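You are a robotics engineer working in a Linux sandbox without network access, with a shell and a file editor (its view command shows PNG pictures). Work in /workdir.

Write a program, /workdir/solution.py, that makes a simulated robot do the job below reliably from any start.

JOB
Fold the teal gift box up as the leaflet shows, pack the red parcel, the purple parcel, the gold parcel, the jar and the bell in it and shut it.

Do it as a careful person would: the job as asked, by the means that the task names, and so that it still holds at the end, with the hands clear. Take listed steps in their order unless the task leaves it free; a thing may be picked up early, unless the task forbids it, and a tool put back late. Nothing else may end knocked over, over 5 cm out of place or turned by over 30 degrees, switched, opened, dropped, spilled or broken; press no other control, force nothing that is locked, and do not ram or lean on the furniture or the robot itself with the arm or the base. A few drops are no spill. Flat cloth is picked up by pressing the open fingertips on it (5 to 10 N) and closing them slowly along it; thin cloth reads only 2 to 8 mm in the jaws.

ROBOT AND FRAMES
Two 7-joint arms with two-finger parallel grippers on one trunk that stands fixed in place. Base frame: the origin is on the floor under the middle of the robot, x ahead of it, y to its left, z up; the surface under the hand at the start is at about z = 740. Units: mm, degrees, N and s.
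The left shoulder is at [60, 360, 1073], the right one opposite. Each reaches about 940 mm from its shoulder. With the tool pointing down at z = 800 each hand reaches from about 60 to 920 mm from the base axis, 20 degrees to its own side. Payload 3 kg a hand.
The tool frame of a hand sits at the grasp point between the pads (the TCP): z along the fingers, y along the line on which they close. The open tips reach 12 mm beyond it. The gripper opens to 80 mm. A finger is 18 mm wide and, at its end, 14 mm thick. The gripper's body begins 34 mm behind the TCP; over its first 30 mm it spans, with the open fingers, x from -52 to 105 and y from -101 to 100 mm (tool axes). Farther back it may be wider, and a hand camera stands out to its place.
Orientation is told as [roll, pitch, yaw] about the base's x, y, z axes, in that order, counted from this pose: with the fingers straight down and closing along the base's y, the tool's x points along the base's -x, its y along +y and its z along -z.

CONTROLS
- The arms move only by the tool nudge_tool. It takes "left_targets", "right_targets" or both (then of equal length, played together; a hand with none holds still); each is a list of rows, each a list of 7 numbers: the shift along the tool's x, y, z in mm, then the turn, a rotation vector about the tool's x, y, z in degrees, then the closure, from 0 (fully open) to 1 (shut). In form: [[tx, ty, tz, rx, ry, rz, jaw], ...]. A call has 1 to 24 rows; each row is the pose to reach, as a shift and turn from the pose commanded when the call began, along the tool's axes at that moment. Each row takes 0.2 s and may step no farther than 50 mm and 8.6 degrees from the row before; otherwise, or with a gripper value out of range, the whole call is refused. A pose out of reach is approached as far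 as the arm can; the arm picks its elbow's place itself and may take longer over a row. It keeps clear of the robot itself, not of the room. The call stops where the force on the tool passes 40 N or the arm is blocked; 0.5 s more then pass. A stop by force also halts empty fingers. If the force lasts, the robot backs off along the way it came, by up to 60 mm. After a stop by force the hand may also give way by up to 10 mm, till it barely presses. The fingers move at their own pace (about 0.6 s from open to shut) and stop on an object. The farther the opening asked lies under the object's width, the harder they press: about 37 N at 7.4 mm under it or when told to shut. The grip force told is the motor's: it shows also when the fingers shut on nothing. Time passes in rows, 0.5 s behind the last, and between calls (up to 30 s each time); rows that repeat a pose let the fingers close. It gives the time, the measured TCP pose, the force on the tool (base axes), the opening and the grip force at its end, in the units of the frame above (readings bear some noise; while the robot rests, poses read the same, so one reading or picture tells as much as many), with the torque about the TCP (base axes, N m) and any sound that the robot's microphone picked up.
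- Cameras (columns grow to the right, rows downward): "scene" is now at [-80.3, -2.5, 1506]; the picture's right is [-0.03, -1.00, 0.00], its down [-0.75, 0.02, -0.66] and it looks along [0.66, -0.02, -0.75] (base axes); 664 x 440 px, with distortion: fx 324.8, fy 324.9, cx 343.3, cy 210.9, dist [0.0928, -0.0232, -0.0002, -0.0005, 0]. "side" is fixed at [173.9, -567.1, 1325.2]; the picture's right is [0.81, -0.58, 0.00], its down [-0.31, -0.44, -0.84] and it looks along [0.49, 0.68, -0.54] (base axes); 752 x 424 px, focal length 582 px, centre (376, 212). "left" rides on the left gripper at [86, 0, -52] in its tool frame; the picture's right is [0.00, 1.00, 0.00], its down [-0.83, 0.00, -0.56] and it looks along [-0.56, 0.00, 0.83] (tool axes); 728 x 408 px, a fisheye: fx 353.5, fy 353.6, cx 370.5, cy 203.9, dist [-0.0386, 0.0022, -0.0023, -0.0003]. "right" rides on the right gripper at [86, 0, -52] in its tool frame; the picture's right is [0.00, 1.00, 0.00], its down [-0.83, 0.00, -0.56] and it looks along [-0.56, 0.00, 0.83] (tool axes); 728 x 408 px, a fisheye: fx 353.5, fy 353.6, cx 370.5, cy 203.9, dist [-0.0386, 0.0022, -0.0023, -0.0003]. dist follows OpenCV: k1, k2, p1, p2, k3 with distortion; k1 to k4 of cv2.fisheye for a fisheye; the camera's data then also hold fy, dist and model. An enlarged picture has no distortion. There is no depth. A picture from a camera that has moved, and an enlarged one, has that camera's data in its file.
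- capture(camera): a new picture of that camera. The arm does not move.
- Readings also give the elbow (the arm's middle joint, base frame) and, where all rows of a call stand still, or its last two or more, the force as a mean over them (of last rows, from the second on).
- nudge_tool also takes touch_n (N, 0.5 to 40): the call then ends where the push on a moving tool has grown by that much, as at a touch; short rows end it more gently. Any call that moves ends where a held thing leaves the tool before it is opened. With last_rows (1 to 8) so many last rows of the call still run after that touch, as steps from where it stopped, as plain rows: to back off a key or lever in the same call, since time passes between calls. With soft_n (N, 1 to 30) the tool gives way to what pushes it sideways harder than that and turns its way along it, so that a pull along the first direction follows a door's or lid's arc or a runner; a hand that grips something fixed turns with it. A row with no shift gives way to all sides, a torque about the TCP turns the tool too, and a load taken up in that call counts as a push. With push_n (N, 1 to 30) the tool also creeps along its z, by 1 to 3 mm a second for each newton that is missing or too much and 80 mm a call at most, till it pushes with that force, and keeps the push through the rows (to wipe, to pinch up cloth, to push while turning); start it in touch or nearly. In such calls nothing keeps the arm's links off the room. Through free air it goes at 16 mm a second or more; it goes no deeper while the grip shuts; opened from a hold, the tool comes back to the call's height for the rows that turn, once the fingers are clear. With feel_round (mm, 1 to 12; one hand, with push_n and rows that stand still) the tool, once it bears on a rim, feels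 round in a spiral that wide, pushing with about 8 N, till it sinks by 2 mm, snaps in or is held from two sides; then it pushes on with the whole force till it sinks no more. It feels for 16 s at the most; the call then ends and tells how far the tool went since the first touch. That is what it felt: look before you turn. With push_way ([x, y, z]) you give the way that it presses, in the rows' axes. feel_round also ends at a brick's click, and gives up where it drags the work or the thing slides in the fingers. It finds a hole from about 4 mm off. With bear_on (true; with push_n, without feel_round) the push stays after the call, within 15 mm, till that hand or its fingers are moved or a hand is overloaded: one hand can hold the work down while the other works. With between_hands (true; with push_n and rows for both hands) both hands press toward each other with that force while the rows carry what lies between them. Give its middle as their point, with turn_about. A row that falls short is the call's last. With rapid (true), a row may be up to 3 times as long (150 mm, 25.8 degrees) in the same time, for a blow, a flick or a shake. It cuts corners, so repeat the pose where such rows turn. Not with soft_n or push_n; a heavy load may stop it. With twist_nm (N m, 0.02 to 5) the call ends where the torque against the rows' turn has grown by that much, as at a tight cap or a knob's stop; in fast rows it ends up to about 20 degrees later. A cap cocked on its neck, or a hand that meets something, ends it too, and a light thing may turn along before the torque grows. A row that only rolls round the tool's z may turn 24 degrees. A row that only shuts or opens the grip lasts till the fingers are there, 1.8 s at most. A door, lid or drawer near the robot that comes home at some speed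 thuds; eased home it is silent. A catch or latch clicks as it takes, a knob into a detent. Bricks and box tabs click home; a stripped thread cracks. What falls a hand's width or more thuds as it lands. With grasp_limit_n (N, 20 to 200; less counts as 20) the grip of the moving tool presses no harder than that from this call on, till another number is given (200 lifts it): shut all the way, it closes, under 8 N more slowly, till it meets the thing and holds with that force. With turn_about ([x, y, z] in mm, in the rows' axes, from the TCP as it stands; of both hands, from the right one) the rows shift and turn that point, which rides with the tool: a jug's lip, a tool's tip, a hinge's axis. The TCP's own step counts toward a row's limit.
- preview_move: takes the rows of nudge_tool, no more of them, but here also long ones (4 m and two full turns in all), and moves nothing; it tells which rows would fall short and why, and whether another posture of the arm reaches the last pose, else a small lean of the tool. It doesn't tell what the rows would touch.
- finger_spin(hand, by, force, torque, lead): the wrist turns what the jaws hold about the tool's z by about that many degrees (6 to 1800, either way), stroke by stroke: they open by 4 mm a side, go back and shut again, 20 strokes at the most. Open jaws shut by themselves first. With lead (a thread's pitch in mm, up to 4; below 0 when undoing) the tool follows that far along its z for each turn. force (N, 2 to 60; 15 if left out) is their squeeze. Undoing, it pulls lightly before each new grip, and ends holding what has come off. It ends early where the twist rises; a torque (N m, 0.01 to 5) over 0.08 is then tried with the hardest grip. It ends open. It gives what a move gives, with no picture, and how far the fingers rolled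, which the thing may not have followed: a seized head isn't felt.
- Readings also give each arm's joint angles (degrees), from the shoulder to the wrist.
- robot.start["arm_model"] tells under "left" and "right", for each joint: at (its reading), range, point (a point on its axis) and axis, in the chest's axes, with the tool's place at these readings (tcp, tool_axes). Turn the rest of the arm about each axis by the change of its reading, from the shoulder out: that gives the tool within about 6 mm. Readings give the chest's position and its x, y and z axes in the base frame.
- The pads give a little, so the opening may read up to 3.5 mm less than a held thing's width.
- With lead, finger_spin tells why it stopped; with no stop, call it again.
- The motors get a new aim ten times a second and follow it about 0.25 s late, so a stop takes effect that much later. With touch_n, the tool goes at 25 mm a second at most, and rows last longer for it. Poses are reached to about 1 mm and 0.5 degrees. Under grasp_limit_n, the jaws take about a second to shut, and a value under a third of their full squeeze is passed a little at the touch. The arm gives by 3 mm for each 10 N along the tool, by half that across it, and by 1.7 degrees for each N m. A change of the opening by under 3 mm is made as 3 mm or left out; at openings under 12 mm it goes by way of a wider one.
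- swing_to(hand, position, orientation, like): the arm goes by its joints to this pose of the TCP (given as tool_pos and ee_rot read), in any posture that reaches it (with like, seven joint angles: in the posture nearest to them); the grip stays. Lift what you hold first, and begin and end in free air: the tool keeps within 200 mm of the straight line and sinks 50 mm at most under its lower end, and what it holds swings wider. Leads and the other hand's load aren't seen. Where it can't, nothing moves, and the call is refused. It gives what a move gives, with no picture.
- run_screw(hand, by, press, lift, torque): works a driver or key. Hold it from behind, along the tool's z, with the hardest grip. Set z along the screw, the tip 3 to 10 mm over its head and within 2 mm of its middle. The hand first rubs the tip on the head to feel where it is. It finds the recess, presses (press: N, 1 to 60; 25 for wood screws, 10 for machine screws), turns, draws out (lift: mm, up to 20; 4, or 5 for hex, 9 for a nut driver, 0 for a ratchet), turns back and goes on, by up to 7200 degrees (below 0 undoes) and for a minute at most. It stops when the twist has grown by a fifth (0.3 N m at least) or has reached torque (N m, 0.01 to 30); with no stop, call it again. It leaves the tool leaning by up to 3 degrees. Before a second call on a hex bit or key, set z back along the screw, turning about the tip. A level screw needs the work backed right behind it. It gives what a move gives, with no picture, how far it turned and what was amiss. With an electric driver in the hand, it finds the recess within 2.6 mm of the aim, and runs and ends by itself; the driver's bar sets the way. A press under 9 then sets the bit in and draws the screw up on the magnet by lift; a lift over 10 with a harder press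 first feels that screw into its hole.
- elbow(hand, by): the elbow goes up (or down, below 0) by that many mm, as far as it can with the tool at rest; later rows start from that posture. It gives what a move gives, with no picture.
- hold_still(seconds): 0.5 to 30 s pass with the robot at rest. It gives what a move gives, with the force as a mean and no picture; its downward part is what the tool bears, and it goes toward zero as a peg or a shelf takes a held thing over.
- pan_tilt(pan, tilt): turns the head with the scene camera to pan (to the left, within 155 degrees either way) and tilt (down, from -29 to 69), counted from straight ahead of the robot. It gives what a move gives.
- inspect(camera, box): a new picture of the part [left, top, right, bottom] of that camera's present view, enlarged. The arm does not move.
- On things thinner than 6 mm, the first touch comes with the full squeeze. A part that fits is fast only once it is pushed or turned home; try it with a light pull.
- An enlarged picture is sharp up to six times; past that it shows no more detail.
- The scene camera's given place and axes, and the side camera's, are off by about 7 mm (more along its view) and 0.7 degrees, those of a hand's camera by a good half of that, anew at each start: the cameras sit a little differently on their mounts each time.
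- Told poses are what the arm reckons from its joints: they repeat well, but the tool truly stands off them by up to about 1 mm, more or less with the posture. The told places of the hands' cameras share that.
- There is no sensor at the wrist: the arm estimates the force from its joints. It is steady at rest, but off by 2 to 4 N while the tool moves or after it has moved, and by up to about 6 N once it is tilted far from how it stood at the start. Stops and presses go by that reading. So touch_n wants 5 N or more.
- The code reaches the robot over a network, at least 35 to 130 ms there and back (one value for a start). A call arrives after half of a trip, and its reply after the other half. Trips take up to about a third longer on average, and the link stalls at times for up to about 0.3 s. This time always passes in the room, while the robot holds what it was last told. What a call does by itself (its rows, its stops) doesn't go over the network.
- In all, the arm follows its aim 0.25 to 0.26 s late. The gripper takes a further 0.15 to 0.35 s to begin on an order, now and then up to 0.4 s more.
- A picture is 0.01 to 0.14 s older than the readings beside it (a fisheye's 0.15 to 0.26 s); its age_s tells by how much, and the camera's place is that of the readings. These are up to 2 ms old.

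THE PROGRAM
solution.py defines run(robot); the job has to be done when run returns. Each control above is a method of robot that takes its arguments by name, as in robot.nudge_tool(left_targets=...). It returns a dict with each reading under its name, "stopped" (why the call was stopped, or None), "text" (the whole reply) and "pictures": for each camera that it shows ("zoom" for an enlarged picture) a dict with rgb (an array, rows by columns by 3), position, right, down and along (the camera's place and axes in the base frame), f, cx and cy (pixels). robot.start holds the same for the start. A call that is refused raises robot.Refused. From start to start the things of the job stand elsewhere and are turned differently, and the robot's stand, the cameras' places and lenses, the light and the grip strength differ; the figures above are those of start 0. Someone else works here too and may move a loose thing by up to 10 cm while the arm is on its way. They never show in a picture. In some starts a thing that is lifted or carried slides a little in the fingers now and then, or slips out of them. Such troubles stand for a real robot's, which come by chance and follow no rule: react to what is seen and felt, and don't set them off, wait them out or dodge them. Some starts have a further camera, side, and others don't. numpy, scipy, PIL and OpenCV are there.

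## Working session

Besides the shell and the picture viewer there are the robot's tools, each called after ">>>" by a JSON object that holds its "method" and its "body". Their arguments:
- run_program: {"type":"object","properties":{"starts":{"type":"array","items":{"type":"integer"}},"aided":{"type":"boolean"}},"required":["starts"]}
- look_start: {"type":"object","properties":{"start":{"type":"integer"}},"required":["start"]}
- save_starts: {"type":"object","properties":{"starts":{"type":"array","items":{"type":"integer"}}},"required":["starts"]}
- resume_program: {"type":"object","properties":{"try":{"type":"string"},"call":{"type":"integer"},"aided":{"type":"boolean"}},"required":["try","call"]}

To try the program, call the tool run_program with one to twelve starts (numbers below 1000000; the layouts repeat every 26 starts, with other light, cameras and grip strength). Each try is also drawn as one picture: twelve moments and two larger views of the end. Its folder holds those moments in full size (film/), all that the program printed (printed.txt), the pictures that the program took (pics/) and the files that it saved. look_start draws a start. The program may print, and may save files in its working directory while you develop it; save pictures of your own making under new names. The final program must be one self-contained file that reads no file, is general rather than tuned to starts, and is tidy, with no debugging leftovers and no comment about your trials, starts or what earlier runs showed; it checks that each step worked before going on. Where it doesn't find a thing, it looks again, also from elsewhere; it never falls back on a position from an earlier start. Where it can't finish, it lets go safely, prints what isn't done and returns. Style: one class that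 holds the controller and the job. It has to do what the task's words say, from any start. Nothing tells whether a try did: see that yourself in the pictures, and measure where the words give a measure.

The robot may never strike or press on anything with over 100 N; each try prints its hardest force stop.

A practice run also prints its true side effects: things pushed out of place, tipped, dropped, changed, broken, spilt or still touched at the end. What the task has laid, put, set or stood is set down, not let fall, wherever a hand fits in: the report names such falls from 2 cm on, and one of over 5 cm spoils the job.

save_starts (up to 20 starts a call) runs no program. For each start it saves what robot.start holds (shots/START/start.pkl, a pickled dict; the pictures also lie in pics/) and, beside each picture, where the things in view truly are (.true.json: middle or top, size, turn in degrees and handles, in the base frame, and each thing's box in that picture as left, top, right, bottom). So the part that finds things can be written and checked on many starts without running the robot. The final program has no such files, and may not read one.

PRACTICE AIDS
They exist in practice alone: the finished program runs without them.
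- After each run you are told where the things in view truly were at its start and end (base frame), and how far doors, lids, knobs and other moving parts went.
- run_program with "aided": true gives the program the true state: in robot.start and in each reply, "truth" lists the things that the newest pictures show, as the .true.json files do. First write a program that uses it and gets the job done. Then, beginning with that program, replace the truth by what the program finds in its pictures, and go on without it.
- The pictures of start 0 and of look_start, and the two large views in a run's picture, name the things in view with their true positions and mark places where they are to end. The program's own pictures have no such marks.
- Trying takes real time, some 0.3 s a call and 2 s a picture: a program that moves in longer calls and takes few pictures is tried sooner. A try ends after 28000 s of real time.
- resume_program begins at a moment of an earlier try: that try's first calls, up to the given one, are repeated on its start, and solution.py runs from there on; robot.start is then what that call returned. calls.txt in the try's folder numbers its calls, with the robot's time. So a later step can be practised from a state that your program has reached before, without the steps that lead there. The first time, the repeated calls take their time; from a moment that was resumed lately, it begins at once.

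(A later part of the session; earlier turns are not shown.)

```bash
cd /workdir; ls; wc -l src/*.py final.py; cat dev.py; cat q f
```

```text
__pycache__
arm.py
c2.py
c3.py
c4.py
c5.py
c6.py
can.py
dev.py
f
final.py
fold.py
lib.py
m
mock.py
p
pics
prim.py
q
runs
shots
solution.py
src
start0
tools
trace.pkl
view
   140 src/a_head.py
    21 src/b_init.py
   205 src/c_see.py
    91 src/d_table.py
   169 src/e_move.py
   100 src/f_find.py
   118 src/f_place.py
   175 src/g_sides.py
    97 src/h_front.py
   104 src/i_lid.py
   225 src/j_pack.py
   118 src/k_shut.py
    25 src/z_run.py
  1588 final.py
  3176 total
"""Dev wrapper round final.py: logs (log.txt = steps, full.txt = calls), state pickles for resuming."""
import sys, pickle, inspect, time, traceback, re, os
sys.path.insert(0,'/workdir')
import final
from final import *
np.set_printoptions(precision=0,suppress=True,linewidth=250)
def w(f,*a):
    with open(f,'a') as h: print(*a,file=h)
def log(*a): w('log.txt',*a); w('full.txt',*a)
SKIP={'nudge','move','go','wait','rise','take','views','call','<lambda>','<genexpr>','<listcomp>','attempt','insist','both','pressed','sweep','run','main','resume','start'}
def where():
    f=sys._getframe(2); out=[]
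    while f and len(out)<1:
        if f.f_code.co_filename.endswith('final.py') and f.f_code.co_name not in SKIP: out.append(f'{f.f_code.co_name}:{f.f_lineno}')
        f=f.f_back
    return out[0] if out else '-'
SHORT={'right side':'RS','left side':'LS','right front ear':'RF','right back ear':'RB','left front ear':'LF','left back ear':'LB','front wall':'FW','wall top':'WT','inner wall':'IW','back wall':'BW','lid':'LID','right lid wing':'RW','left lid wing':'LW','lid flap':'FL','right wing':'RW','left wing':'LW','flap':'FL'}
def I(a): return '('+' '.join(f'{x:.0f}' for x in a)+')'
class Proxy:
    def __init__(s,robot,n=0):
        s.r=robot; s.n=n; s.start=robot.start; s.Refused=robot.Refused; s.truth={}; s.t=robot.start.get('time_s',0); s.job=None; s.note(robot.start); s.fresh=[]
    def note(s,r):
        s.fresh=[]
        for t in r.get('truth') or []:
            k=t['name'].replace('teal gift box ',''); s.truth[k]=t; s.fresh.append(k)
        s.t=r.get('time_s',s.t)
    def __getattr__(s,name):
        def call(**k):
            s.n+=1; tag=where()
            try: r=getattr(s.r,name)(**k)
            except s.Refused as e: log(f'#{s.n} {tag} REFUSED {e}'); raise
            s.note(r)
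            with open('trace.pkl','ab') as f: pickle.dump((s.n,tag,name,k,{a:b for a,b in r.items() if a not in('pictures',)}),f)
            if 'left_tool_pos' in r and name not in('capture','inspect'):
                o=f'#{s.n} t{s.t:.0f} {tag}'
                for h in('left','right'):
                    if k.get(h+'_targets') or k.get('hand')==h or name=='hold_still':
                        p=np.array(r[h+'_tool_pos']); j=s.job; q=(p-vec(*j.place[:2],740))@turn(Z,j.place[2])
                        o+=f" {h[0].upper()}{I(q)} F{I(np.array(r[h+'_wrist_force'])@turn(Z,j.place[2]))} w{r[h+'_gripper_width']:.1f} g{r[h+'_grip_force']:.0f} q{I(r[h+'_joint angles'])}"
                m=re.search(r'heard[^\n]*',r['text']); o+=' '+m.group() if m else ''
                o+=' '+s.angles()
                w('full.txt',o)
                m=re.search(r'[^\n.;]*short by[^\n]*',r['text'])
                if r['stopped'] or m: log(f"  #{s.n} {tag} STOP {(r['stopped'] or m.group())[:140]}")
            return r
        return call
    def angles(s): return ' '.join(f"{SHORT[k]}{s.truth[k]['now']:.0f}" for k in s.fresh if k in SHORT and 'now' in s.truth[k])
class Dev(GiftBoxJob):
    def __init__(s,robot,n=0):
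        p=Proxy(robot,n); p.job=s; p.start={'arm_model':{'left':0,'right':0},**p.start}; super().__init__(p)
    def err(s):
        b=s.robot.truth.get('teal gift box')
        if not b: return ''
        d=(s.place[:2]-b['centre'][:2])@turn(Z,s.place[2])[:2,:2]
        return f"err({d[0]:.1f} {d[1]:.1f} {(s.place[2]-b['yaw']+180)%360-180:.1f})"
    def match_box(s,views,creases):
        t=time.process_time(); share=super().match_box(views,creases); s.share=share; s.cpu=time.process_time()-t
        return share
    def look(s,creases=None):
        before=s.place; n=s.robot.n+1
        w('looks.txt',n); pickle.dump((s.place,s.angle,s.mount,creases,dict(s.robot.truth)),open(f'look_{n}.pkl','wb'))
        try: return super().look(creases)
        finally:
            T={SHORT[k]:t['now'] for k,t in s.robot.truth.items() if k in SHORT and 'now' in t}
            log(f"  #{n} {'conf' if sys._getframe(1).f_code.co_name=='confirm' else 'look'} {I(s.place)} d{I((s.place-before)@turn(Z,s.place[2]))} sh{s.share:.2f} {s.err()} "+' '.join(f"{SHORT[k]}{s.angle[k]:.0f}/{T.get(SHORT[k],np.nan):.0f}" for k in creases or {}))
    def take(s,camera,points=None):
        v=super().take(camera,points); pickle.dump({k:x for k,x in v.items() if k not in('rgb','teal')},open(f'view_{s.robot.n}.pkl','wb')); w('views.txt',s.robot.n); return v
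    def see_present(s,name,view,region):
        off=super().see_present(name,view,region); t=s.robot.truth.get(name); place=s.things[name][0] if off<1e9 else None
        w('full.txt',f'  #{s.robot.n} see {name} {view["camera"]} off{off:.0f}',f"{I(place)} err {I(place[:2]-t['centre'][:2])} {(place[2]-t.get('yaw',0)+90)%180-90:.0f}" if t and place is not None else ''); return off
    def lid_is_shut(s):
        r=super().lid_is_shut(); T={SHORT[k]:t['now'] for k,t in s.robot.truth.items() if k in SHORT and 'now' in t}
        log(f"  #{s.robot.n} shut? {r} BW{s.angle['back wall']:.0f}/{T.get('BW',np.nan):.0f} LID{s.angle['lid']:.0f}/{T.get('LID',np.nan):.0f} FL/{T.get('FL',np.nan):.0f}"); return r
    def best_place(s,zone,**a):
        p=super().best_place(zone,**a); log(f'  {"stay" if p is s.place else "place"} {I(p)} margin {99-max(c.max() for c in s.crowding(zone,[p],99).values()):.0f} edge {s.edge:.0f}'); return p
    def attempt(s,step,*a):
        d={k:v for k,v in s.__dict__.items() if k not in('robot','overview')}; d['state']={k:v for k,v in s.state.items() if k!='pictures'}
        d['overview']=s.overview and {k:(v if k not in('rgb','teal') else None) for k,v in s.overview.items()}
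        pickle.dump(d,open(f'state_{s.robot.n}.pkl','wb'))
        args=' '.join(str(x) if np.isscalar(x) else I(x) for x in a); log(f'#{s.robot.n} t{s.robot.t:.0f} {step.__name__} {args}')
        return super().attempt(step,*a)
final.print=lambda *a:log('!!',*a)
def guarded(f):
    try: f()
    except Exception: log(traceback.format_exc()[-900:]); print('EXCEPTION',traceback.format_exc()[-300:])
def start(robot,main=None):
    s=Dev(robot); guarded(lambda:main(s) if main else s.run()); log(f'end #{s.robot.n} t{s.robot.t:.0f}')
def resume(robot,folder,n,main):
    s=Dev(robot,n); d=pickle.load(open(f'/workdir/runs/{folder}/state_{n}.pkl','rb')); s.__dict__.update(d); s.state={**d['state'],**robot.start}
    if s.overview: s.overview['rgb']=np.zeros((440,664,3),np.uint8)
    guarded(lambda:main(s)); log(f'end #{s.robot.n} t{s.robot.t:.0f}')
#!/bin/bash
# logs of all starts of the last run: ./q [width] [grep pattern]
n=$(ls /workdir/runs | tail -1 | cut -d_ -f1); date +%T
for d in /workdir/runs/${n}_*; do echo "== $(basename $d)"; grep -E "${2:-.}" $d/log.txt 2>/dev/null | sed 's/  */ /g; s/\.0\([],]\)/\1/g' | cut -c1-${1:-220}; tail -3 $d/printed.txt | cut -c1-200; done
#!/bin/bash
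# ./f run_start from to [keep joints]: per-call log
d=$(ls -d /workdir/runs/$(printf %03d ${1%_*})_start${1#*_}); awk -v a=$2 -v b=$3 '{n=substr($1,2)+0} /^ *#/ && n>=a && n<=b' $d/full.txt | { if [ -z "$4" ]; then sed 's/ q([^)]*)//g'; else cat; fi; } | sed 's/  */ /g; s/stopped in //; s/; the commanded.*//' | cut -c1-${W:-130}
```

```bash
cd /workdir; cat src/a_head.py src/b_init.py src/c_see.py
```

```text
"""Fold the teal gift box, pack five presents into it and shut it.

Lengths are in mm and angles in degrees. The box frame has its origin on the table under the
middle of the box's base, u along the front wall, v toward the lid and z up. For the work the
blank is turned so that the lid points away from the robot; u then points to the robot's right.
A waypoint is (TCP position, tool axes, jaw opening) in the base frame.
"""
import re

import cv2
import numpy as np
from scipy.optimize import least_squares, minimize
from scipy.spatial.transform import Rotation

TABLE, TABLE_THICKNESS, LEAFLET_SLOPE = 740.0, 25.0, 0.35
CELL = 4
GRID = np.dstack(np.mgrid[100:1200:CELL, -600:900:CELL, TABLE:TABLE + 1][..., 0]).astype(float)
U, V, Z = np.eye(3)
DOWN = np.diag([-1.0, 1.0, -1.0])
HAND = {-1: 'left', 1: 'right'}
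SIDE = {-1: 'left side', 1: 'right side'}
END = {-1: 'front', 1: 'back'}
SHOULDER = {-1: np.array([60.0, 360.0]), 1: np.array([60.0, -360.0])}
PARKED = {-1: np.array([480.0, 540.0, 1050.0]), 1: np.array([480.0, -540.0, 1050.0])}
TIP, PAD, VERTICAL_REACH, SWIVEL, BATCH, CARRY, IN_THE_WAY = 12, 9, 785, 33, 21, 56, 13
HAND_BODY = [(x, y, z) for y in range(-100, 101, 25) for x, z in ((-19, -35), (19, -35), (-30, -100), (30, -100))]
HAND_BODY += [(x, y, z) for x in (-52, 108) for y in (-15, 15) for z in (-42, -80)]
CORNER_APPROACH = (45, 45), (10, 25), (6, 5), (6, 0)
# How back wall, lid, flap and wings may stand, from open to shut.
LID_STANCES = (40, 0, 60, 52), (66, 16, 60, 54), (80, 40, 60, 58), (87, 75, 80, 88), (87, 93, 86, 88)

SIDE_U, SIDE_HEIGHT, EAR_V = 121.5, 44.5, 71.0
FRONT_V, BACK_V, LID_V, FLAP_V = -74.0, 74.2, 119.3, 257.5
WING_U, WING_WIDTH = 116.4, 34.5

# Each panel: its parent and its outline on the flat blank, anticlockwise, the crease first.
PANELS = {
    'base': (None, [(-121.5, -74), (121.5, -74), (121.5, 74.2), (-121.5, 74.2)]),
    'front wall': ('base', [(121.5, -74), (-121.5, -74), (-121.5, -119), (121.5, -119)]),
    'wall top': ('front wall', [(118, -119), (-118, -119), (-118, -126), (118, -126)]),
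    'inner wall': ('wall top', [(117.5, -126), (-117.5, -126), (-116, -168.5), (116, -168.5)]),
    'back wall': ('base', [(-121, 74.2), (121, 74.2), (121, 119.3), (-121, 119.3)]),
    'lid': ('back wall', [(-116.4, 119.3), (116.4, 119.3), (116.4, 257.5), (-116.4, 257.5)]),
    'flap': ('lid', [(-110.5, 257.5), (110.5, 257.5), (99.5, 294), (-99.5, 294)]),
    'right side': ('base', [(121.5, 71), (121.5, -71), (165.7, -71), (165.7, 71)]),
    'right front ear': ('right side', [(164.5, -71), (124, -71), (124, -128.5), (154, -128.5),
                                       (164.5, -108)]),
    'right back ear': ('right side', [(124, 71), (164.5, 71), (164.5, 105), (154, 124.5),
                                      (124, 124.5)]),
    'right wing': ('lid', [(116.4, 250.5), (116.4, 126), (126, 130.5), (136, 141), (145, 153),
                           (152.5, 167), (152.5, 236)]),
}
PANELS.update({name.replace('right', 'left'): (parent.replace('right', 'left'),
                                               [(-u, v) for u, v in ring[1::-1] + ring[:1:-1]])
               for name, (parent, ring) in PANELS.items() if 'right' in name})


def check(condition, trouble):
    if not condition:
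        raise RuntimeError(trouble)


def vec(*parts):
    return np.array(parts, float)


def sin(angle):
    return np.sin(np.radians(angle))


def cos(angle):
    return np.cos(np.radians(angle))


def unit(vectors):
    return vectors / np.linalg.norm(vectors, axis=-1, keepdims=True)


def turn(axis, angle):
    return Rotation.from_rotvec(np.radians(angle) * np.asarray(axis, float)).as_matrix()


def tool(yaw, lean=0):
    """Tool axes: fingers down, leant about the jaws' line (below 0: camera down), then yawed."""
    return turn(Z, yaw) @ turn(V, lean) @ DOWN


def solid(*rings):
    """Points round a body of revolution, from (radius, height) pairs."""
    return np.array([(r * cos(a), r * sin(a), z) for r, z in rings for a in range(0, 360, 20)])


def raised(waypoint, by):
    return (waypoint[0] + by * Z, *waypoint[1:])


def patch(half_width, near, far, height):
    """Points that cover a level rectangle of the box frame."""
    return np.array([(u, v, height) for u in np.linspace(-half_width, half_width, 15)
                     for v in np.linspace(near, far, int((far - near) / 30) + 2)])


def beyond(value, low, high):
    """How far a value lies outside a range."""
    return abs(value - np.clip(value, low, high))


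# Where the box should lie for each stage: the room that it and the hands need, how far in from
# the table's edge, the best x and y, and for points (hand, u, v) how far from that shoulder.
BLANK = patch(152, -170, 296, 0)
FOLDING = dict(zone=np.r_[BLANK, patch(245, -115, 115, 20)],
               depth=(60, 135), ideal=(490, 190),
               reach={(1, 0, 0): (0, 795), (-1, -105, -123): (225, 900),
                      (1, 90, -150): (385, 900)})
LIDDING = dict(zone=np.r_[patch(135, -90, 296, 0), patch(245, 100, 290, 30)],
               depth=(45, 260), ideal=(490, 180),
               reach={(1, 0, 200): (0, 910), (-1, -400, 200): (0, 762)})
PACKING = dict(zone=np.r_[patch(155, -80, 100, 0), patch(215, 100, 250, 30),
                          patch(120, 200, 290, 170)],
               depth=(80, 260), ideal=(490, 150), reach={(1, 0, 6): (0, 780)})
SHUTTING = dict(zone=np.r_[patch(170, -130, 130, 0), patch(120, 200, 290, 150)],
                depth=(70, 260), ideal=(490, 190),
                reach={(1, 0, 0): (0, 815), (-1, 15, 85): (0, 675)})
# The open box as blocks that a hand keeps clear of: their middles (u, v) and half sizes.
BOX = {'left wall': ((-121.5, 0), (3, 76, 47)), 'right wall': ((121.5, 0), (3, 76, 47)),
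       'front wall': ((0, -71), (123, 5, 47)), 'back wall': ((0, 85), (123, 15, 47)),
       'lid': ((0, 165), (142, 65, 165))}
PARCEL = np.array([(x, y, z) for x in (-49, 49) for y in (-23.5, 23.5) for z in (5, 33)], float)
# Each present: its shape; its hue, hue range and least saturation; its width where it is held,
# the fingertips' height there and the opening that holds it gently; in the box, the u
# where it comes down, the u to which it pushes, and its final u and v.
PRESENTS = {
    'red parcel': (PARCEL, (0, 22, 0.55), (50, 19, 46), (-72, -72, -72, 6)),
    'purple parcel': (PARCEL, (300, 38, 0.45), (50, 19, 46), (-4, -10, -4, 6)),
    'gold parcel': (PARCEL, (41, 18, 0.56), (50, 19, 46), (65, 35.5, 73, 6)),
    'jar': (solid((18, 2), (19.5, 30), (18, 33)), (108, 48, 0.22), (41, 17, 37), (22, 22, 22, -19)),
    'bell': (solid((19, 2), (18, 9), (14, 19), (4, 33)), (38, 18, 0.55), (12, 26, 3), (22, 22, 22, 30)),
}


class GiftBoxJob:
    """Sees the box and the presents, moves the two arms and does the job."""

    def __init__(self, robot):
        self.robot = robot
        self.state = robot.start
        self.arms = {hand: robot.start['arm_model'][name] for hand, name in HAND.items()}
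        self.aim = {hand: self.measured(hand) for hand in HAND}
        self.place = vec(0, 0, 0)
        self.angle = dict.fromkeys(PANELS, 0.0)
        self.support = {}
        self.things = {}
        self.packed = {}
        self.floor = dict.fromkeys(HAND, 1.0)
        self.overview = self.edge = self.table_end = None
        self.clicks = 0
        self.mount = {camera: np.zeros(6) for camera in ('scene', 'left', 'right')}
        self.outline = {name: np.array([(u, v, 0) for u, v in ring], float)
                        for name, (_, ring) in PANELS.items()}
        self.rim = self.sample_rim()

    # ------------------------------------------------------------------ cameras

    def camera(self, view):
        """A view's place and axes (as rows), corrected for how the camera sits on its mount."""
        axes = np.array([view['right'], view['down'], view['along']], float)
        error = self.mount[view['camera']]
        return view['position'] + error[:3] @ axes, turn(error[3:], -1) @ axes

    def project(self, view, points):
        origin, axes = self.camera(view)
        x, y, z = np.moveaxis((points - origin) @ axes.T, -1, 0)
        k = view.get('dist')
        if view.get('model') == 'fisheye':
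            radius = np.hypot(x, y) + 1e-9
            off = np.minimum(np.arctan2(radius, z), 1.5)
            gain = off * np.polyval([*k[::-1], 1], off * off) / radius
            x, y = x * gain, y * gain
        else:
            x, y = np.clip(np.array([x, y]) / np.maximum(z, 1), -1.4, 1.4)
            if k is not None:
                r2 = x * x + y * y
                gain = 1 + r2 * (k[0] + r2 * (k[1] + r2 * k[4]))
                x, y = (x * gain + 2 * k[2] * x * y + k[3] * (r2 + 2 * x * x),
                        y * gain + 2 * k[3] * x * y + k[2] * (r2 + 2 * y * y))
        return np.stack([view['f'] * x + view['cx'],
                         view.get('fy', view['f']) * y + view['cy']], -1)

    def sample(self, view, image, points):
        """The image's values at a two-dimensional array of points in the room."""
        pixels = self.project(view, points).astype(np.float32)
        return cv2.remap(image, pixels, None, cv2.INTER_LINEAR)

    @staticmethod
    def as_view(camera, picture):
        """A picture with its camera's name and two measures of teal: a contrast and a share."""
        red, green, blue = np.moveaxis(
            cv2.GaussianBlur(picture['rgb'].astype(np.float32), (0, 0), 0.6), -1, 0)
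        contrast = np.minimum(green, blue) - red
        return dict(picture, camera=camera, teal=np.dstack([contrast, contrast / (green + 25)]))

    def take(self, camera, points=None):
        """A new view; with points, enlarged to show just these."""
        if points is None:
            return self.as_view(camera, self.robot.capture(camera=camera)['pictures'][camera])
        pixels = self.project(self.overview, points)
        size = vec(*self.overview['rgb'].shape[1::-1])
        low, high = np.maximum(pixels.min(0) - 12, 0), np.minimum(pixels.max(0) + 12, size)
        reply = self.robot.inspect(camera=camera, box=[int(c) for c in (*low, *high)])
        return self.as_view(camera, reply['pictures']['zoom'])

    def cover(self, view, gain, bodies):
        """The sum of a gain image over the picture of some convex bodies."""
        hulls = [cv2.convexHull(np.int32(self.project(view, body) * 16)) for body in bodies]
        corners = np.vstack(hulls)[:, 0] // 16
        low = np.maximum(corners.min(0) - 2, 0)
        part = gain[low[1]:max(corners[:, 1].max() + 3, 0), low[0]:max(corners[:, 0].max() + 3, 0)]
        if not part.size:
            return 0.0
        mask = np.zeros(part.shape, np.uint8)
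        for hull in hulls:
            cv2.fillConvexPoly(mask, np.int32(hull - 16 * low), 1, shift=4)
        return float((part * mask).sum())

    @staticmethod
    def climb(score, guess, steps):
        """The (x, y, yaw) near a guess that scores best."""
        simplex = guess + np.vstack([np.zeros(3), np.diag(steps)])
        best = minimize(lambda place: -score(place), guess, method='Nelder-Mead', options=dict(
            initial_simplex=simplex, xatol=0.2, fatol=np.inf, maxfev=150))
        return best.x

    # ------------------------------------------------------------------ seeing the box

    def frames(self, place, angle):
        """For each panel, the turn and shift that take it from the flat blank into the room."""
        frames = {None: (turn(Z, place[2]), vec(place[0], place[1], TABLE + 1.5))}
        for name, (parent, _) in PANELS.items():
            axes, shift = frames[parent]
            start, end = self.outline[name][:2]
            fold = turn(unit(end - start), angle[name])
            frames[name] = axes @ fold, shift + axes @ (start - fold @ start)
        return frames

    def panels(self, place):
        frames = self.frames(place, self.angle)
        return [ring @ frames[name][0].T + frames[name][1] for name, ring in self.outline.items()]

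    def within(self, name, points):
        ring = self.outline[name]
        inward = np.cross(Z, np.roll(ring, -1, 0) - ring)
        return (points @ inward.T >= (ring * inward).sum(1)).all(-1)

    def sample_rim(self):
        """Points along the panels' edges: panel, place, outward way, and whether it is a cut."""
        rim = []
        for index, (name, ring) in enumerate(self.outline.items()):
            for start, end in zip(ring, np.roll(ring, -1, 0)):
                count = int(np.linalg.norm(end - start) / 6)
                outward = unit(np.cross(end - start, Z))
                for point in np.linspace(start, end, count + 1, endpoint=False)[1:]:
                    cut = not any(self.within(other, point + outward) for other in PANELS)
                    rim.append((index, point, outward, cut))
        return [np.array(column) for column in zip(*rim)]

    def edges(self, view, frames):
        """Where a view should show teal ending: panel, point and the way out of the teal."""
        index, flat, outward, cut = self.rim
        origin = self.camera(view)[0]
        axes, shifts = (np.array([frames[name][i] for name in PANELS])[index] for i in (0, 1))
        points = np.einsum('nij,nj->ni', axes, flat) + shifts
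        outward = np.einsum('nij,nj->ni', axes, outward)
        facing = (unit(origin - points) * axes[..., 2]).sum(1)
        points += 1.5 * np.sign(facing)[:, None] * axes[..., 2]
        back = unit(origin - points)
        across = unit(np.cross(np.cross(axes[..., 2], outward), back))
        across *= np.sign((across * outward).sum(1))[:, None]
        hidden, backed = np.zeros((2, len(points)), bool)
        for number, name in enumerate(PANELS):
            panel_axes, shift = frames[name]
            eye = (origin - shift) @ panel_axes
            for offset, flags in ((-2.0, hidden), (3.0, backed)):
                ray = (points + offset * across - origin) @ panel_axes
                reach = -eye[2] / np.where(ray[:, 2], ray[:, 2], 1e-9)
                hit = self.within(name, eye + reach[:, None] * ray) & (index != number)
                flags |= hit & (reach > 0) & ((reach < 1) | (flags is backed))
        lined = cut & ((outward * back).sum(1) > 0.4)
        pixels = self.project(view, points)
        shown = ((pixels > 0) & (pixels < view['rgb'].shape[1::-1])).all(1)
        seen = shown & ~hidden & (lined | ~backed) & (abs(facing) > 0.2)
        return index[seen], points[seen], across[seen]

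    def offsets(self, view, points, across, radius):
        """How far out from each point the teal truly ends; nan where it doesn't nearby."""
        steps = np.arange(-radius - 2, radius + 2.1, 0.5)
        profile = self.sample(view, view['teal'], points[:, None] + steps[:, None] * across[:, None])
        contrast, share = np.moveaxis(profile, -1, 0)
        drop = contrast[:, 2:-6] + contrast[:, 3:-5] - contrast[:, 5:-3] - contrast[:, 6:-2]
        inner, outer = share[:, :-8], np.minimum(share[:, 7:-1], share[:, 8:])
        ends = (inner > 0.25) & (outer < np.minimum(inner - 0.2, 0.3)) & (outer != 0)
        ends[:, 1:-1] &= (drop[:, 1:-1] >= drop[:, :-2]) & (drop[:, 1:-1] > drop[:, 2:])
        ends[:, [0, -1]] = False
        best = np.where(ends, abs(steps[4:-4]), np.inf).argmin(1).clip(1, drop.shape[1] - 2)
        rows = np.arange(len(points))
        before, peak, after = (drop[rows, best + i] for i in (-1, 0, 1))
        fine = 0.25 * (after - before) / np.maximum(2 * peak - before - after, 1e-3)
        return np.where(ends[rows, best], steps[4:-4][best] + fine, np.nan)

    def moves_with(self, name):
        """For each panel, whether it turns with this panel's crease."""
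        moving = {None: False}
        for other, (parent, _) in PANELS.items():
            moving[other] = other == name or moving[parent]
        return np.array([moving[other] for other in PANELS])

    def fit(self, views, free, radii, mounts=False, ignored=()):
        """Fit the box's place, the free creases and, if asked, the cameras' mounts to the edges."""
        cameras = list(self.mount) if mounts else []
        spread = vec(50, 50, 20, *[12] * len(free), *[5, 5, 5, 0.5, 0.5, 0.5] * len(cameras))
        moved = np.r_[np.zeros(3 + len(free)), *(self.mount[camera] for camera in cameras)]
        trusted = sum(map(self.moves_with, ignored), np.zeros(len(PANELS))) == 0
        for radius in radii:
            frames = self.frames(self.place, self.angle)
            normal, pull = np.diag(spread ** -2), -moved * spread ** -2
            found, expected = np.zeros((2, len(PANELS)))
            for view in views:
                index, points, across = self.edges(view, frames)
                gap = self.offsets(view, points, across, radius)
                np.add.at(found, index, abs(gap) < 1.5)
                np.add.at(expected, index, 1)

                def swing(pivot):
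                    return np.radians(np.cross(points - pivot, across))

                slopes = [across[:, :2], swing(frames[None][1])[:, 2]]
                for name in free:
                    axes, shift = frames[name]
                    start, end = self.outline[name][:2] @ axes.T + shift
                    slopes.append(swing(start) @ unit(end - start) * self.moves_with(name)[index])
                origin, axes = self.camera(view)
                slopes += [-np.c_[across @ axes.T, swing(origin) @ axes.T] * (view['camera'] == c)
                           for c in cameras]
                slopes = np.column_stack(slopes)
                weight = np.nan_to_num(0.3 / (1 + (3 * gap / radius) ** 2) ** 2) * trusted[index]
                normal += slopes.T * weight @ slopes
                pull += slopes.T * weight @ np.nan_to_num(gap)
            step = np.linalg.solve(normal, pull)
            moved += step
            self.place = self.place + step[:3]
            for name, change in zip(free, step[3:]):
                self.angle[name] += change
            for camera, change in zip(cameras, step[3 + len(free):].reshape(-1, 6)):
                self.mount[camera] += change
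        self.support = dict(zip(PANELS, found))
        return found.sum(), expected.sum()

    def search_box(self, view, *guesses):
        """From some lists of guesses, the place where the box covers most teal and least wood."""
        gain = np.interp(view['teal'][..., 1], (-0.25, -0.1, 0.2, 0.35), (-1, -0.2, -0.2, 1))

        def score(place):
            return self.cover(view, gain, self.panels(place))

        return max((self.climb(score, max(places, key=score), (15, 15, 5)) for places in guesses),
                   key=score)
```

```bash
cd /workdir; cat src/d_table.py src/e_move.py src/f_find.py
```

```text
    # ------------------------------------------------------------------ seeing the table

    def survey(self):
        """From the overview: the table's front edge, its right end and what stands in the way."""
        xs, ys = GRID[:, 0, 0], GRID[0, :, 1]
        colour = self.sample(self.overview, self.overview['rgb'], GRID).astype(np.float32)
        warmth = np.log((colour[..., 0] + 8) / (colour[..., 2] + 8))
        light = colour.mean(-1)
        near = abs(ys - self.place[1]) < 330
        beside = (abs(xs - self.place[0]) < 150)[:, None] & near & (warmth > 0.1)
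        warmth -= np.median(warmth[beside])
        light /= np.median(light[beside])
        wood = (warmth > -0.18) & (light > 0.8)
        lower_rim = xs[(wood[:, near].mean(1) > 0.3).argmax()] - CELL / 2
        eye = self.camera(self.overview)[0]
        self.edge = lower_rim + (lower_rim - eye[0]) * TABLE_THICKNESS / (eye[2] - TABLE)
        top = abs(xs - self.edge - 250) < 240
        grey = (np.median(warmth[top], 0) < -0.18) | (np.median(light[top], 0) < 0.4)
        self.table_end = ys[grey & (ys < self.place[1] - 300)].max(initial=ys[0])
        leftmost = max(panel[:, 1].max() for panel in self.panels(self.place))
        taken = ((warmth < -0.15) | (light < 0.5))[abs(xs - self.edge - 170) < 150].sum(0) * CELL > 16
        free = ys[taken & (ys > leftmost + 25)].min(initial=leftmost + 165) - 15
        self.things['left side'] = vec(self.edge, free + 500, 0), vec(900, 500, 60), 0
        paper = (warmth < -0.2) & (light > 0.8) & (self.sample(
            self.overview, self.overview['teal'], GRID)[..., 1] < 0.2)
        paper &= (abs(xs - self.edge - 450) < 150)[:, None] & (ys > self.table_end + 30)
        paper = cv2.morphologyEx(np.uint8(paper), cv2.MORPH_OPEN, np.ones((3, 3), np.uint8))
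        labels = cv2.connectedComponents(paper)[1]
        ahead = labels[:, near][paper[:, near] > 0]
        if ahead.size:
            sheet = np.float32(GRID[labels == np.bincount(ahead).argmax(), :2])
            hull = cv2.approxPolyDP(cv2.convexHull(sheet), 6, True)[:, 0]
            start, end = min(zip(hull, np.roll(hull, -1, 0)), key=lambda e: e[1][1] - e[0][1])
            yaw = np.degrees(np.arctan2(end[0] - start[0], start[1] - end[1]))
            middle = (start + end) / 2 + 200 * vec(cos(yaw), sin(yaw))
            half = vec(203, np.linalg.norm(end - start) / 2 + 5, 270)
            self.things['leaflet'] = vec(*middle, yaw), half, LEAFLET_SLOPE

    def gap(self, name, points):
        """How far each point keeps from a thing that stands on the table."""
        place, half, slope = self.things[name]
        local = (points - vec(*place[:2], TABLE)) @ turn(Z, place[2])
        local[..., 0] -= slope * local[..., 2]
        return (abs(local) - half).max(-1)

    def clearance(self, points, but=()):
        return np.min([self.gap(name, points) for name in self.things if name not in but], 0)

    @staticmethod
    def likeness(view, name):
        """For each pixel, 1 where it has a present's colour, 0 on a glint and -1 elsewhere."""
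        hue, hue_range, least = PRESENTS[name][1]
        image = cv2.GaussianBlur(view['rgb'].astype(np.float32), (0, 0), 0.7)
        tone, saturation, _ = np.moveaxis(cv2.cvtColor(image + 3, cv2.COLOR_RGB2HSV), -1, 0)
        off = abs((tone - hue + 180) % 360 - 180)
        match = np.minimum((saturation - least) * 12, (hue_range - off) / 4)
        return np.where((image.max(-1) > 240) & (match < 0), 0, np.clip(match, -1, 1))

    @staticmethod
    def body(name, place, lift=0):
        return PRESENTS[name][0] @ turn(Z, place[2]).T + vec(*place[:2], TABLE + lift)

    def match_present(self, name, view, gain, guesses, lift=0):
        """Where a present covers the most of its colour, and the share of it that is seen."""
        distance = np.linalg.norm(vec(*guesses[0][:2], TABLE) - view['position'])
        soft = cv2.GaussianBlur(gain, (0, 0), 2 * view['f'] / distance)

        def score(place):
            return self.cover(view, soft, [self.body(name, place, lift)])

        place = self.climb(score, self.climb(score, max(guesses, key=score), (8, 8, 12)), (2, 2, 3))
        seen, full = (self.cover(view, image, [self.body(name, place, lift)])
                      for image in (gain > 0, np.ones_like(gain)))
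        return place, seen / max(full, 1)

    def search_present(self, name, view, region):
        """The likeliest place of a present in a region of the table, or None."""
        gain = self.likeness(view, name)
        if name == 'bell' and 'gold parcel' in self.things:
            hull = self.project(view, self.body('gold parcel', self.things['gold parcel'][0], 2))
            cv2.fillConvexPoly(gain, cv2.convexHull(np.int32(hull)), -1)
        size = int(PRESENTS[name][0][:, 0].max() * 1.6 / CELL) | 1
        plan = cv2.blur(np.maximum(self.sample(view, gain, GRID + 20 * Z), 0), (size, size))
        x, y, _ = GRID[np.unravel_index((plan * region).argmax(), plan.shape)]
        place, share = self.match_present(name, view, gain,
                                          [vec(x, y, yaw) for yaw in range(0, 180, 15)])
        return place if share > 0.4 else None

    def note_present(self, name, place):
        self.things[name] = place, abs(PRESENTS[name][0]).max(0), 0


    # ------------------------------------------------------------------ moving

    def reading(self, hand, name):
        return np.array(self.state[f'{HAND[hand]}_{name}'], float)

    def opening(self, hand):
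        return float(self.reading(hand, 'gripper_width'))

    def squeeze(self, hand):
        return float(self.reading(hand, 'grip_force'))

    def measured(self, hand):
        axes = Rotation.from_euler('xyz', self.reading(hand, 'ee_rot'), degrees=True).as_matrix()
        return self.reading(hand, 'tool_pos'), axes @ DOWN, self.opening(hand)

    def at(self, point, axes, opening, way=U, reach=0, up=0):
        """The waypoint that brings a point of the hand to a point in the box frame.

        The hand's point lies `up` above the fingertips and `reach` from their middle, along
        whichever of the tool's x and y lies nearer to `way`.
        """
        along = way @ axes[:, :2]
        index = abs(along).argmax()
        offset = np.sign(along[index]) * reach * axes[:, index] + (TIP - up) * axes[:, 2]
        box = turn(Z, self.place[2])
        return vec(*self.place[:2], TABLE) + box @ (point - offset), box @ axes, opening

    @staticmethod
    def tilt_and_yaw(hand, axes):
        """Tool axes as a tilt and a yaw, the yaw counted within that wrist's range."""
        axis = np.cross(axes[:, 2], Z)
        size = np.linalg.norm(axis)
        tilt = axis / max(size, 1e-9) * np.degrees(np.arctan2(size, -axes[2, 2]))
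        level = turn(tilt, -1) @ axes @ DOWN
        least = 65 * hand - 175
        yaw = np.degrees(np.arctan2(level[1, 0], level[0, 0]))
        return vec(*tilt[:2], (yaw - least) % 360 + least)

    def between(self, hand, start, end, count):
        """Even steps from one waypoint to another; the jaws get their order at once."""
        ends = [np.r_[position, self.tilt_and_yaw(hand, axes)] for position, axes, _ in (start, end)]
        return [(part[:3], turn((*part[3:5], 0), 1) @ tool(part[5]), end[2])
                for part in np.linspace(*ends, count + 1)]

    def rows(self, ways, step, swing):
        """The hands' ways, cut into rows that are short enough and played together."""
        rows = {hand: [self.aim[hand]] for hand in ways}
        for ends in zip(*ways.values()):
            count = 1
            for hand, end in zip(ways, ends):
                turns = Rotation.from_matrix([axes for _, axes, _ in
                                              self.between(hand, rows[hand][-1], end, 8)])
                rate = 8 * np.degrees((turns[:-1].inv() * turns[1:]).magnitude().max())
                length = np.linalg.norm(end[0] - rows[hand][-1][0])
                count = max(count, int(max(rate / swing, length / step) + 0.999))
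            for hand, end in zip(ways, ends):
                rows[hand] += self.between(hand, rows[hand][-1], end, count)[1:]
        return {hand: row[1:] for hand, row in rows.items()}

    def nudge(self, rows, **options):
        targets = {}
        for hand, row in rows.items():
            origin, frame, _ = self.aim[hand]
            targets[f'{HAND[hand]}_targets'] = [
                np.r_[(position - origin) @ frame,
                      Rotation.from_matrix(frame.T @ axes).as_rotvec(degrees=True),
                      np.clip(1 - opening / 80, 0, 1)].tolist() for position, axes, opening in row]
        self.state = self.robot.nudge_tool(**targets, **options)
        self.clicks += self.state['text'].count('click')
        halted = self.state['stopped'] or 'short by' in self.state['text']
        for hand, row in rows.items():
            self.aim[hand] = (*self.measured(hand)[:2], row[-1][2]) if halted else row[-1]

    def move(self, ways, step=40, swing=8.2, holding=False, **options):
        """Take each hand through its waypoints, all at the same pace.

        A stop is a trouble, unless card that was only being pushed has slid off the fingers.
        """
        rows = self.rows(ways, step, swing)
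        while any(rows.values()):
            batch = {hand: row[:BATCH] for hand, row in rows.items()}
            self.nudge(batch, **options)
            stop, done = self.state['stopped'], BATCH
            if stop:
                check('left the tool' in stop and not holding, stop)
                done = max(int(re.search(r'\d+|$', stop).group() or 1) - 1, 1)
            else:
                check(all(np.linalg.norm(self.aim[hand][0] - row[-1][0]) < 15
                          for hand, row in batch.items()), 'a pose is out of reach')
            rows = self.rows({hand: row[done:] for hand, row in rows.items()}, step, swing + 0.2)

    def go(self, hand, *waypoints, **options):
        self.move({hand: waypoints}, **options)

    def lower(self, hand, waypoint):
        """Feel down to a waypoint; tells how far over it the hand has met something.

        The force reading wavers in motion, so a touch counts only if it comes twice at one height.
        """
        met = np.inf
        while True:
            self.nudge(self.rows({hand: [waypoint]}, 3, 8), touch_n=9)
            over, stop = self.aim[hand][0][2] - waypoint[0][2], self.state['stopped']
            check('left the tool' not in (stop or ''), stop)
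            if not stop or over < 1 or met - over < 2:
                return max(over, 0)
            met = over

    def wait(self, seconds):
        self.state = self.robot.hold_still(seconds=seconds)

    def rise(self, hand, height):
        position = self.aim[hand][0]
        self.go(hand, raised(self.aim[hand], max(TABLE + height - position[2], 0)))

    def set_elbow(self, hand, swivel=0):
        """Stand an elbow upright or swing it outward by an angle, while the hand stays."""
        position, axes, _ = self.aim[hand]
        arm, joints = self.arms[hand], self.reading(hand, 'joint angles')

        def misfit(angles):
            frame, shift, points = np.eye(3), vec(*self.state['chest position']), []
            for point, axis, change in zip(arm['point'], arm['axis'], angles - arm['at']):
                points.append(frame @ point + shift)
                frame = frame @ turn(axis, change)
                shift = points[-1] - frame @ point
            line = unit(points[4] - points[0])
            aside = turn(line, hand * swivel) @ unit(np.cross(line, Z))
            return np.r_[frame @ arm['tcp'] + shift - position, (points[3] - points[0]) @ aside / 5,
                         200 * (frame @ np.transpose(arm['tool_axes']) - axes).ravel()]

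        way = position[:2] - SHOULDER[hand]
        heading = hand * np.degrees(np.arctan2(way[1], way[0]))
        seed = vec(heading - 1.6 * swivel, 10 + swivel, 2 * swivel, joints[3], -swivel, 55, 0)
        seed[6] = min(range(-200, 120, 20), key=lambda roll: abs(misfit(np.r_[seed[:6], roll])).sum())
        like = least_squares(misfit, seed, bounds=np.transpose(arm['range']), max_nfev=25).x
        if abs(like - joints).max() > 12:
            orientation = Rotation.from_matrix(axes @ DOWN).as_euler('xyz', degrees=True)
            self.state = self.robot.swing_to(hand=HAND[hand], position=position.tolist(),
                                             orientation=orientation.tolist(), like=like.tolist())

    def park(self, *hands):
        """Take hands up and out of the head camera's view of the table."""
        self.move({hand: [raised(self.aim[hand], max(TABLE + 240 - self.aim[hand][0][2], 0)),
                          (PARKED[hand], tool(0), 80)] for hand in hands})
        for hand in hands:
            self.set_elbow(hand)

    def back_off(self, *hands):
        """Loosen the grips and draw the hands out of the work."""
        for hand in hands:
            position, axes, opening = self.measured(hand)
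            if position[2] < TABLE + 280:
                loose = position + 2 * Z, axes, min(opening + 8, 80)
                self.aim[hand] = position, axes, opening
                drawn = (position - 45 * axes[:, 2] + 25 * Z, *loose[1:])
                self.nudge(self.rows({hand: [loose] * 3 + [drawn, raised(drawn, 50)]}, 20, 8))
                self.aim[hand] = self.measured(hand)

    def attempt(self, step, *arguments):
        """Run a step; if it goes wrong, say so and back off."""
        try:
            step(*arguments)
        except (RuntimeError, self.robot.Refused) as trouble:
            print(f'{step.__name__}: {trouble}')
            self.back_off(*HAND)
            return False
        return True

    # ------------------------------------------------------------------ finding the box

    def views(self):
        """The box enlarged by the head camera, and seen by the hands that are near it."""
        views = [self.take('scene', np.vstack(self.panels(self.place)))]
        return views + [self.take(HAND[hand]) for hand in HAND if np.linalg.norm(
            self.aim[hand][0] - vec(*self.place[:2], TABLE)) < 480]

    def find_blank(self):
        """Search the whole table for the flat blank."""
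        self.overview = self.take('scene')
        teal = self.sample(self.overview, self.overview['teal'], GRID)[..., 1] > 0.33
        teal = cv2.morphologyEx(np.uint8(teal), cv2.MORPH_OPEN, np.ones((5, 5), np.uint8))
        check(teal.sum() * CELL ** 2 > 8000, 'the box is not in sight')
        self.place = np.median(GRID[teal > 0], 0) * (1, 1, 0)
        self.place = self.search_box(self.overview, *(self.around(90, range(yaw, yaw + 90, 15))
                                                      for yaw in (-135, -45, 45, 135)))

    def around(self, distance, turns):
        shifts = range(-distance, distance + 1, 30)
        return [self.place + (x, y, yaw) for x in shifts for y in shifts for yaw in turns]

    def match_box(self, views, creases):
        """Fit the place, then each crease within its range; tells the share of edges found."""
        self.fit(views, [], (16, 12, 8, 5), ignored=creases)
        for name, (low, high) in creases.items():
            def support(angle):
                frames = self.frames(self.place, {**self.angle, name: angle})
                gaps = np.concatenate([self.offsets(view, *self.edges(view, frames)[1:], 3)
                                       for view in views])
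                return np.nansum(1 - (gaps / 3) ** 2) - abs(angle - self.angle[name]) / 20

            self.angle[name] = max(np.linspace(low, high, int((high - low) / 4) + 1), key=support)
        found, expected = self.fit(views, list(creases), (5, 4, 3, 3))
        return found / max(expected, 100)

    def distance(self, place):
        """How far the box is from a place, a degree counting as 3 mm."""
        return np.linalg.norm((self.place - place) * (1, 1, 3))

    def look(self, creases=None):
        """Measure the box's place and some creases anew; tells how far the box has moved."""
        before, angle = self.place, dict(self.angle)
        fits = [(self.match_box(self.views(), creases or {}), self.place, self.angle)]
        if fits[0][0] < 0.45:
            self.place, self.angle, self.overview = before, angle, self.take('scene')
            self.place = self.search_box(self.overview, self.around(120, range(-36, 37, 12)))
            if self.distance(fits[0][1]) > 12:
                fits.append((self.match_box(self.views(), creases or {}), self.place, self.angle))
        share, self.place, self.angle = max(fits, key=lambda fit: fit[0])
        check(share > 0.15, 'the box is not seen well')
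        return self.distance(before)

    def confirm(self):
        """Look once more, just before a touch, that the box is still where it was measured."""
        before = self.place
        check(self.look() < 9, 'the box has been moved')
        self.place = before

    def shift_box(self, along):
        self.place = self.place + along * vec(cos(self.place[2]), sin(self.place[2]), 0)

    def station(self, ways, swivel=0):
        """Bring hands to rest at waypoints, and set their elbows."""
        self.move({hand: [waypoint] * 2 for hand, waypoint in ways.items()})
        for hand in ways:
            self.set_elbow(hand, swivel)

    def hover(self, ways, creases=None, swivel=0):
        """Bring hands to waypoints over the box, and measure it from there."""
        self.station(ways, swivel)
        check(self.look(creases) < 35, 'the box has been moved')

    @staticmethod
    def reachable(hand, point):
        """The nearest point at which that hand can point down with ease."""
        way = point[:2] - SHOULDER[hand]
        return vec(*SHOULDER[hand] + unit(way) * np.clip(np.linalg.norm(way), 350, 750), point[2])

    def calibrate(self):
        """Find the flat blank, and from its edges how the three cameras sit on their mounts."""
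        self.park(*HAND)
        self.find_blank()
        middle = np.vstack(self.panels(self.place)).mean(0) + 260 * Z
        views = self.views()[:1]
        self.go(-1, *[(self.reachable(-1, middle), tool(20, 20), 80)] * 2)
        views.append(self.take('left'))
        self.move({hand: [(self.reachable(hand, middle + shift), tool(yaw, lean), 80)] * 2
                   for hand, shift, yaw, lean in ((-1, vec(45, 130, 0), -110, 0),
                                                  (1, vec(-30, -270, 0), 80, -8))})
        views += [self.take('left'), self.take('right')]
        for error in self.mount.values():
            error[:] = 0
        self.fit(views, [], (24, 18, 12, 8, 6, 4, 3, 3), mounts=True)
        for view in views:
            gaps = self.offsets(view, *self.edges(view, self.frames(self.place, self.angle))[1:], 3)
            check((abs(gaps) < 1.5).mean() > 0.38, 'the views of the box disagree')
        check(all(abs(error / (22, 22, 40, 2.5, 2.5, 2.5)).max() < 1
                  for error in self.mount.values()), 'the box has moved meanwhile')
```

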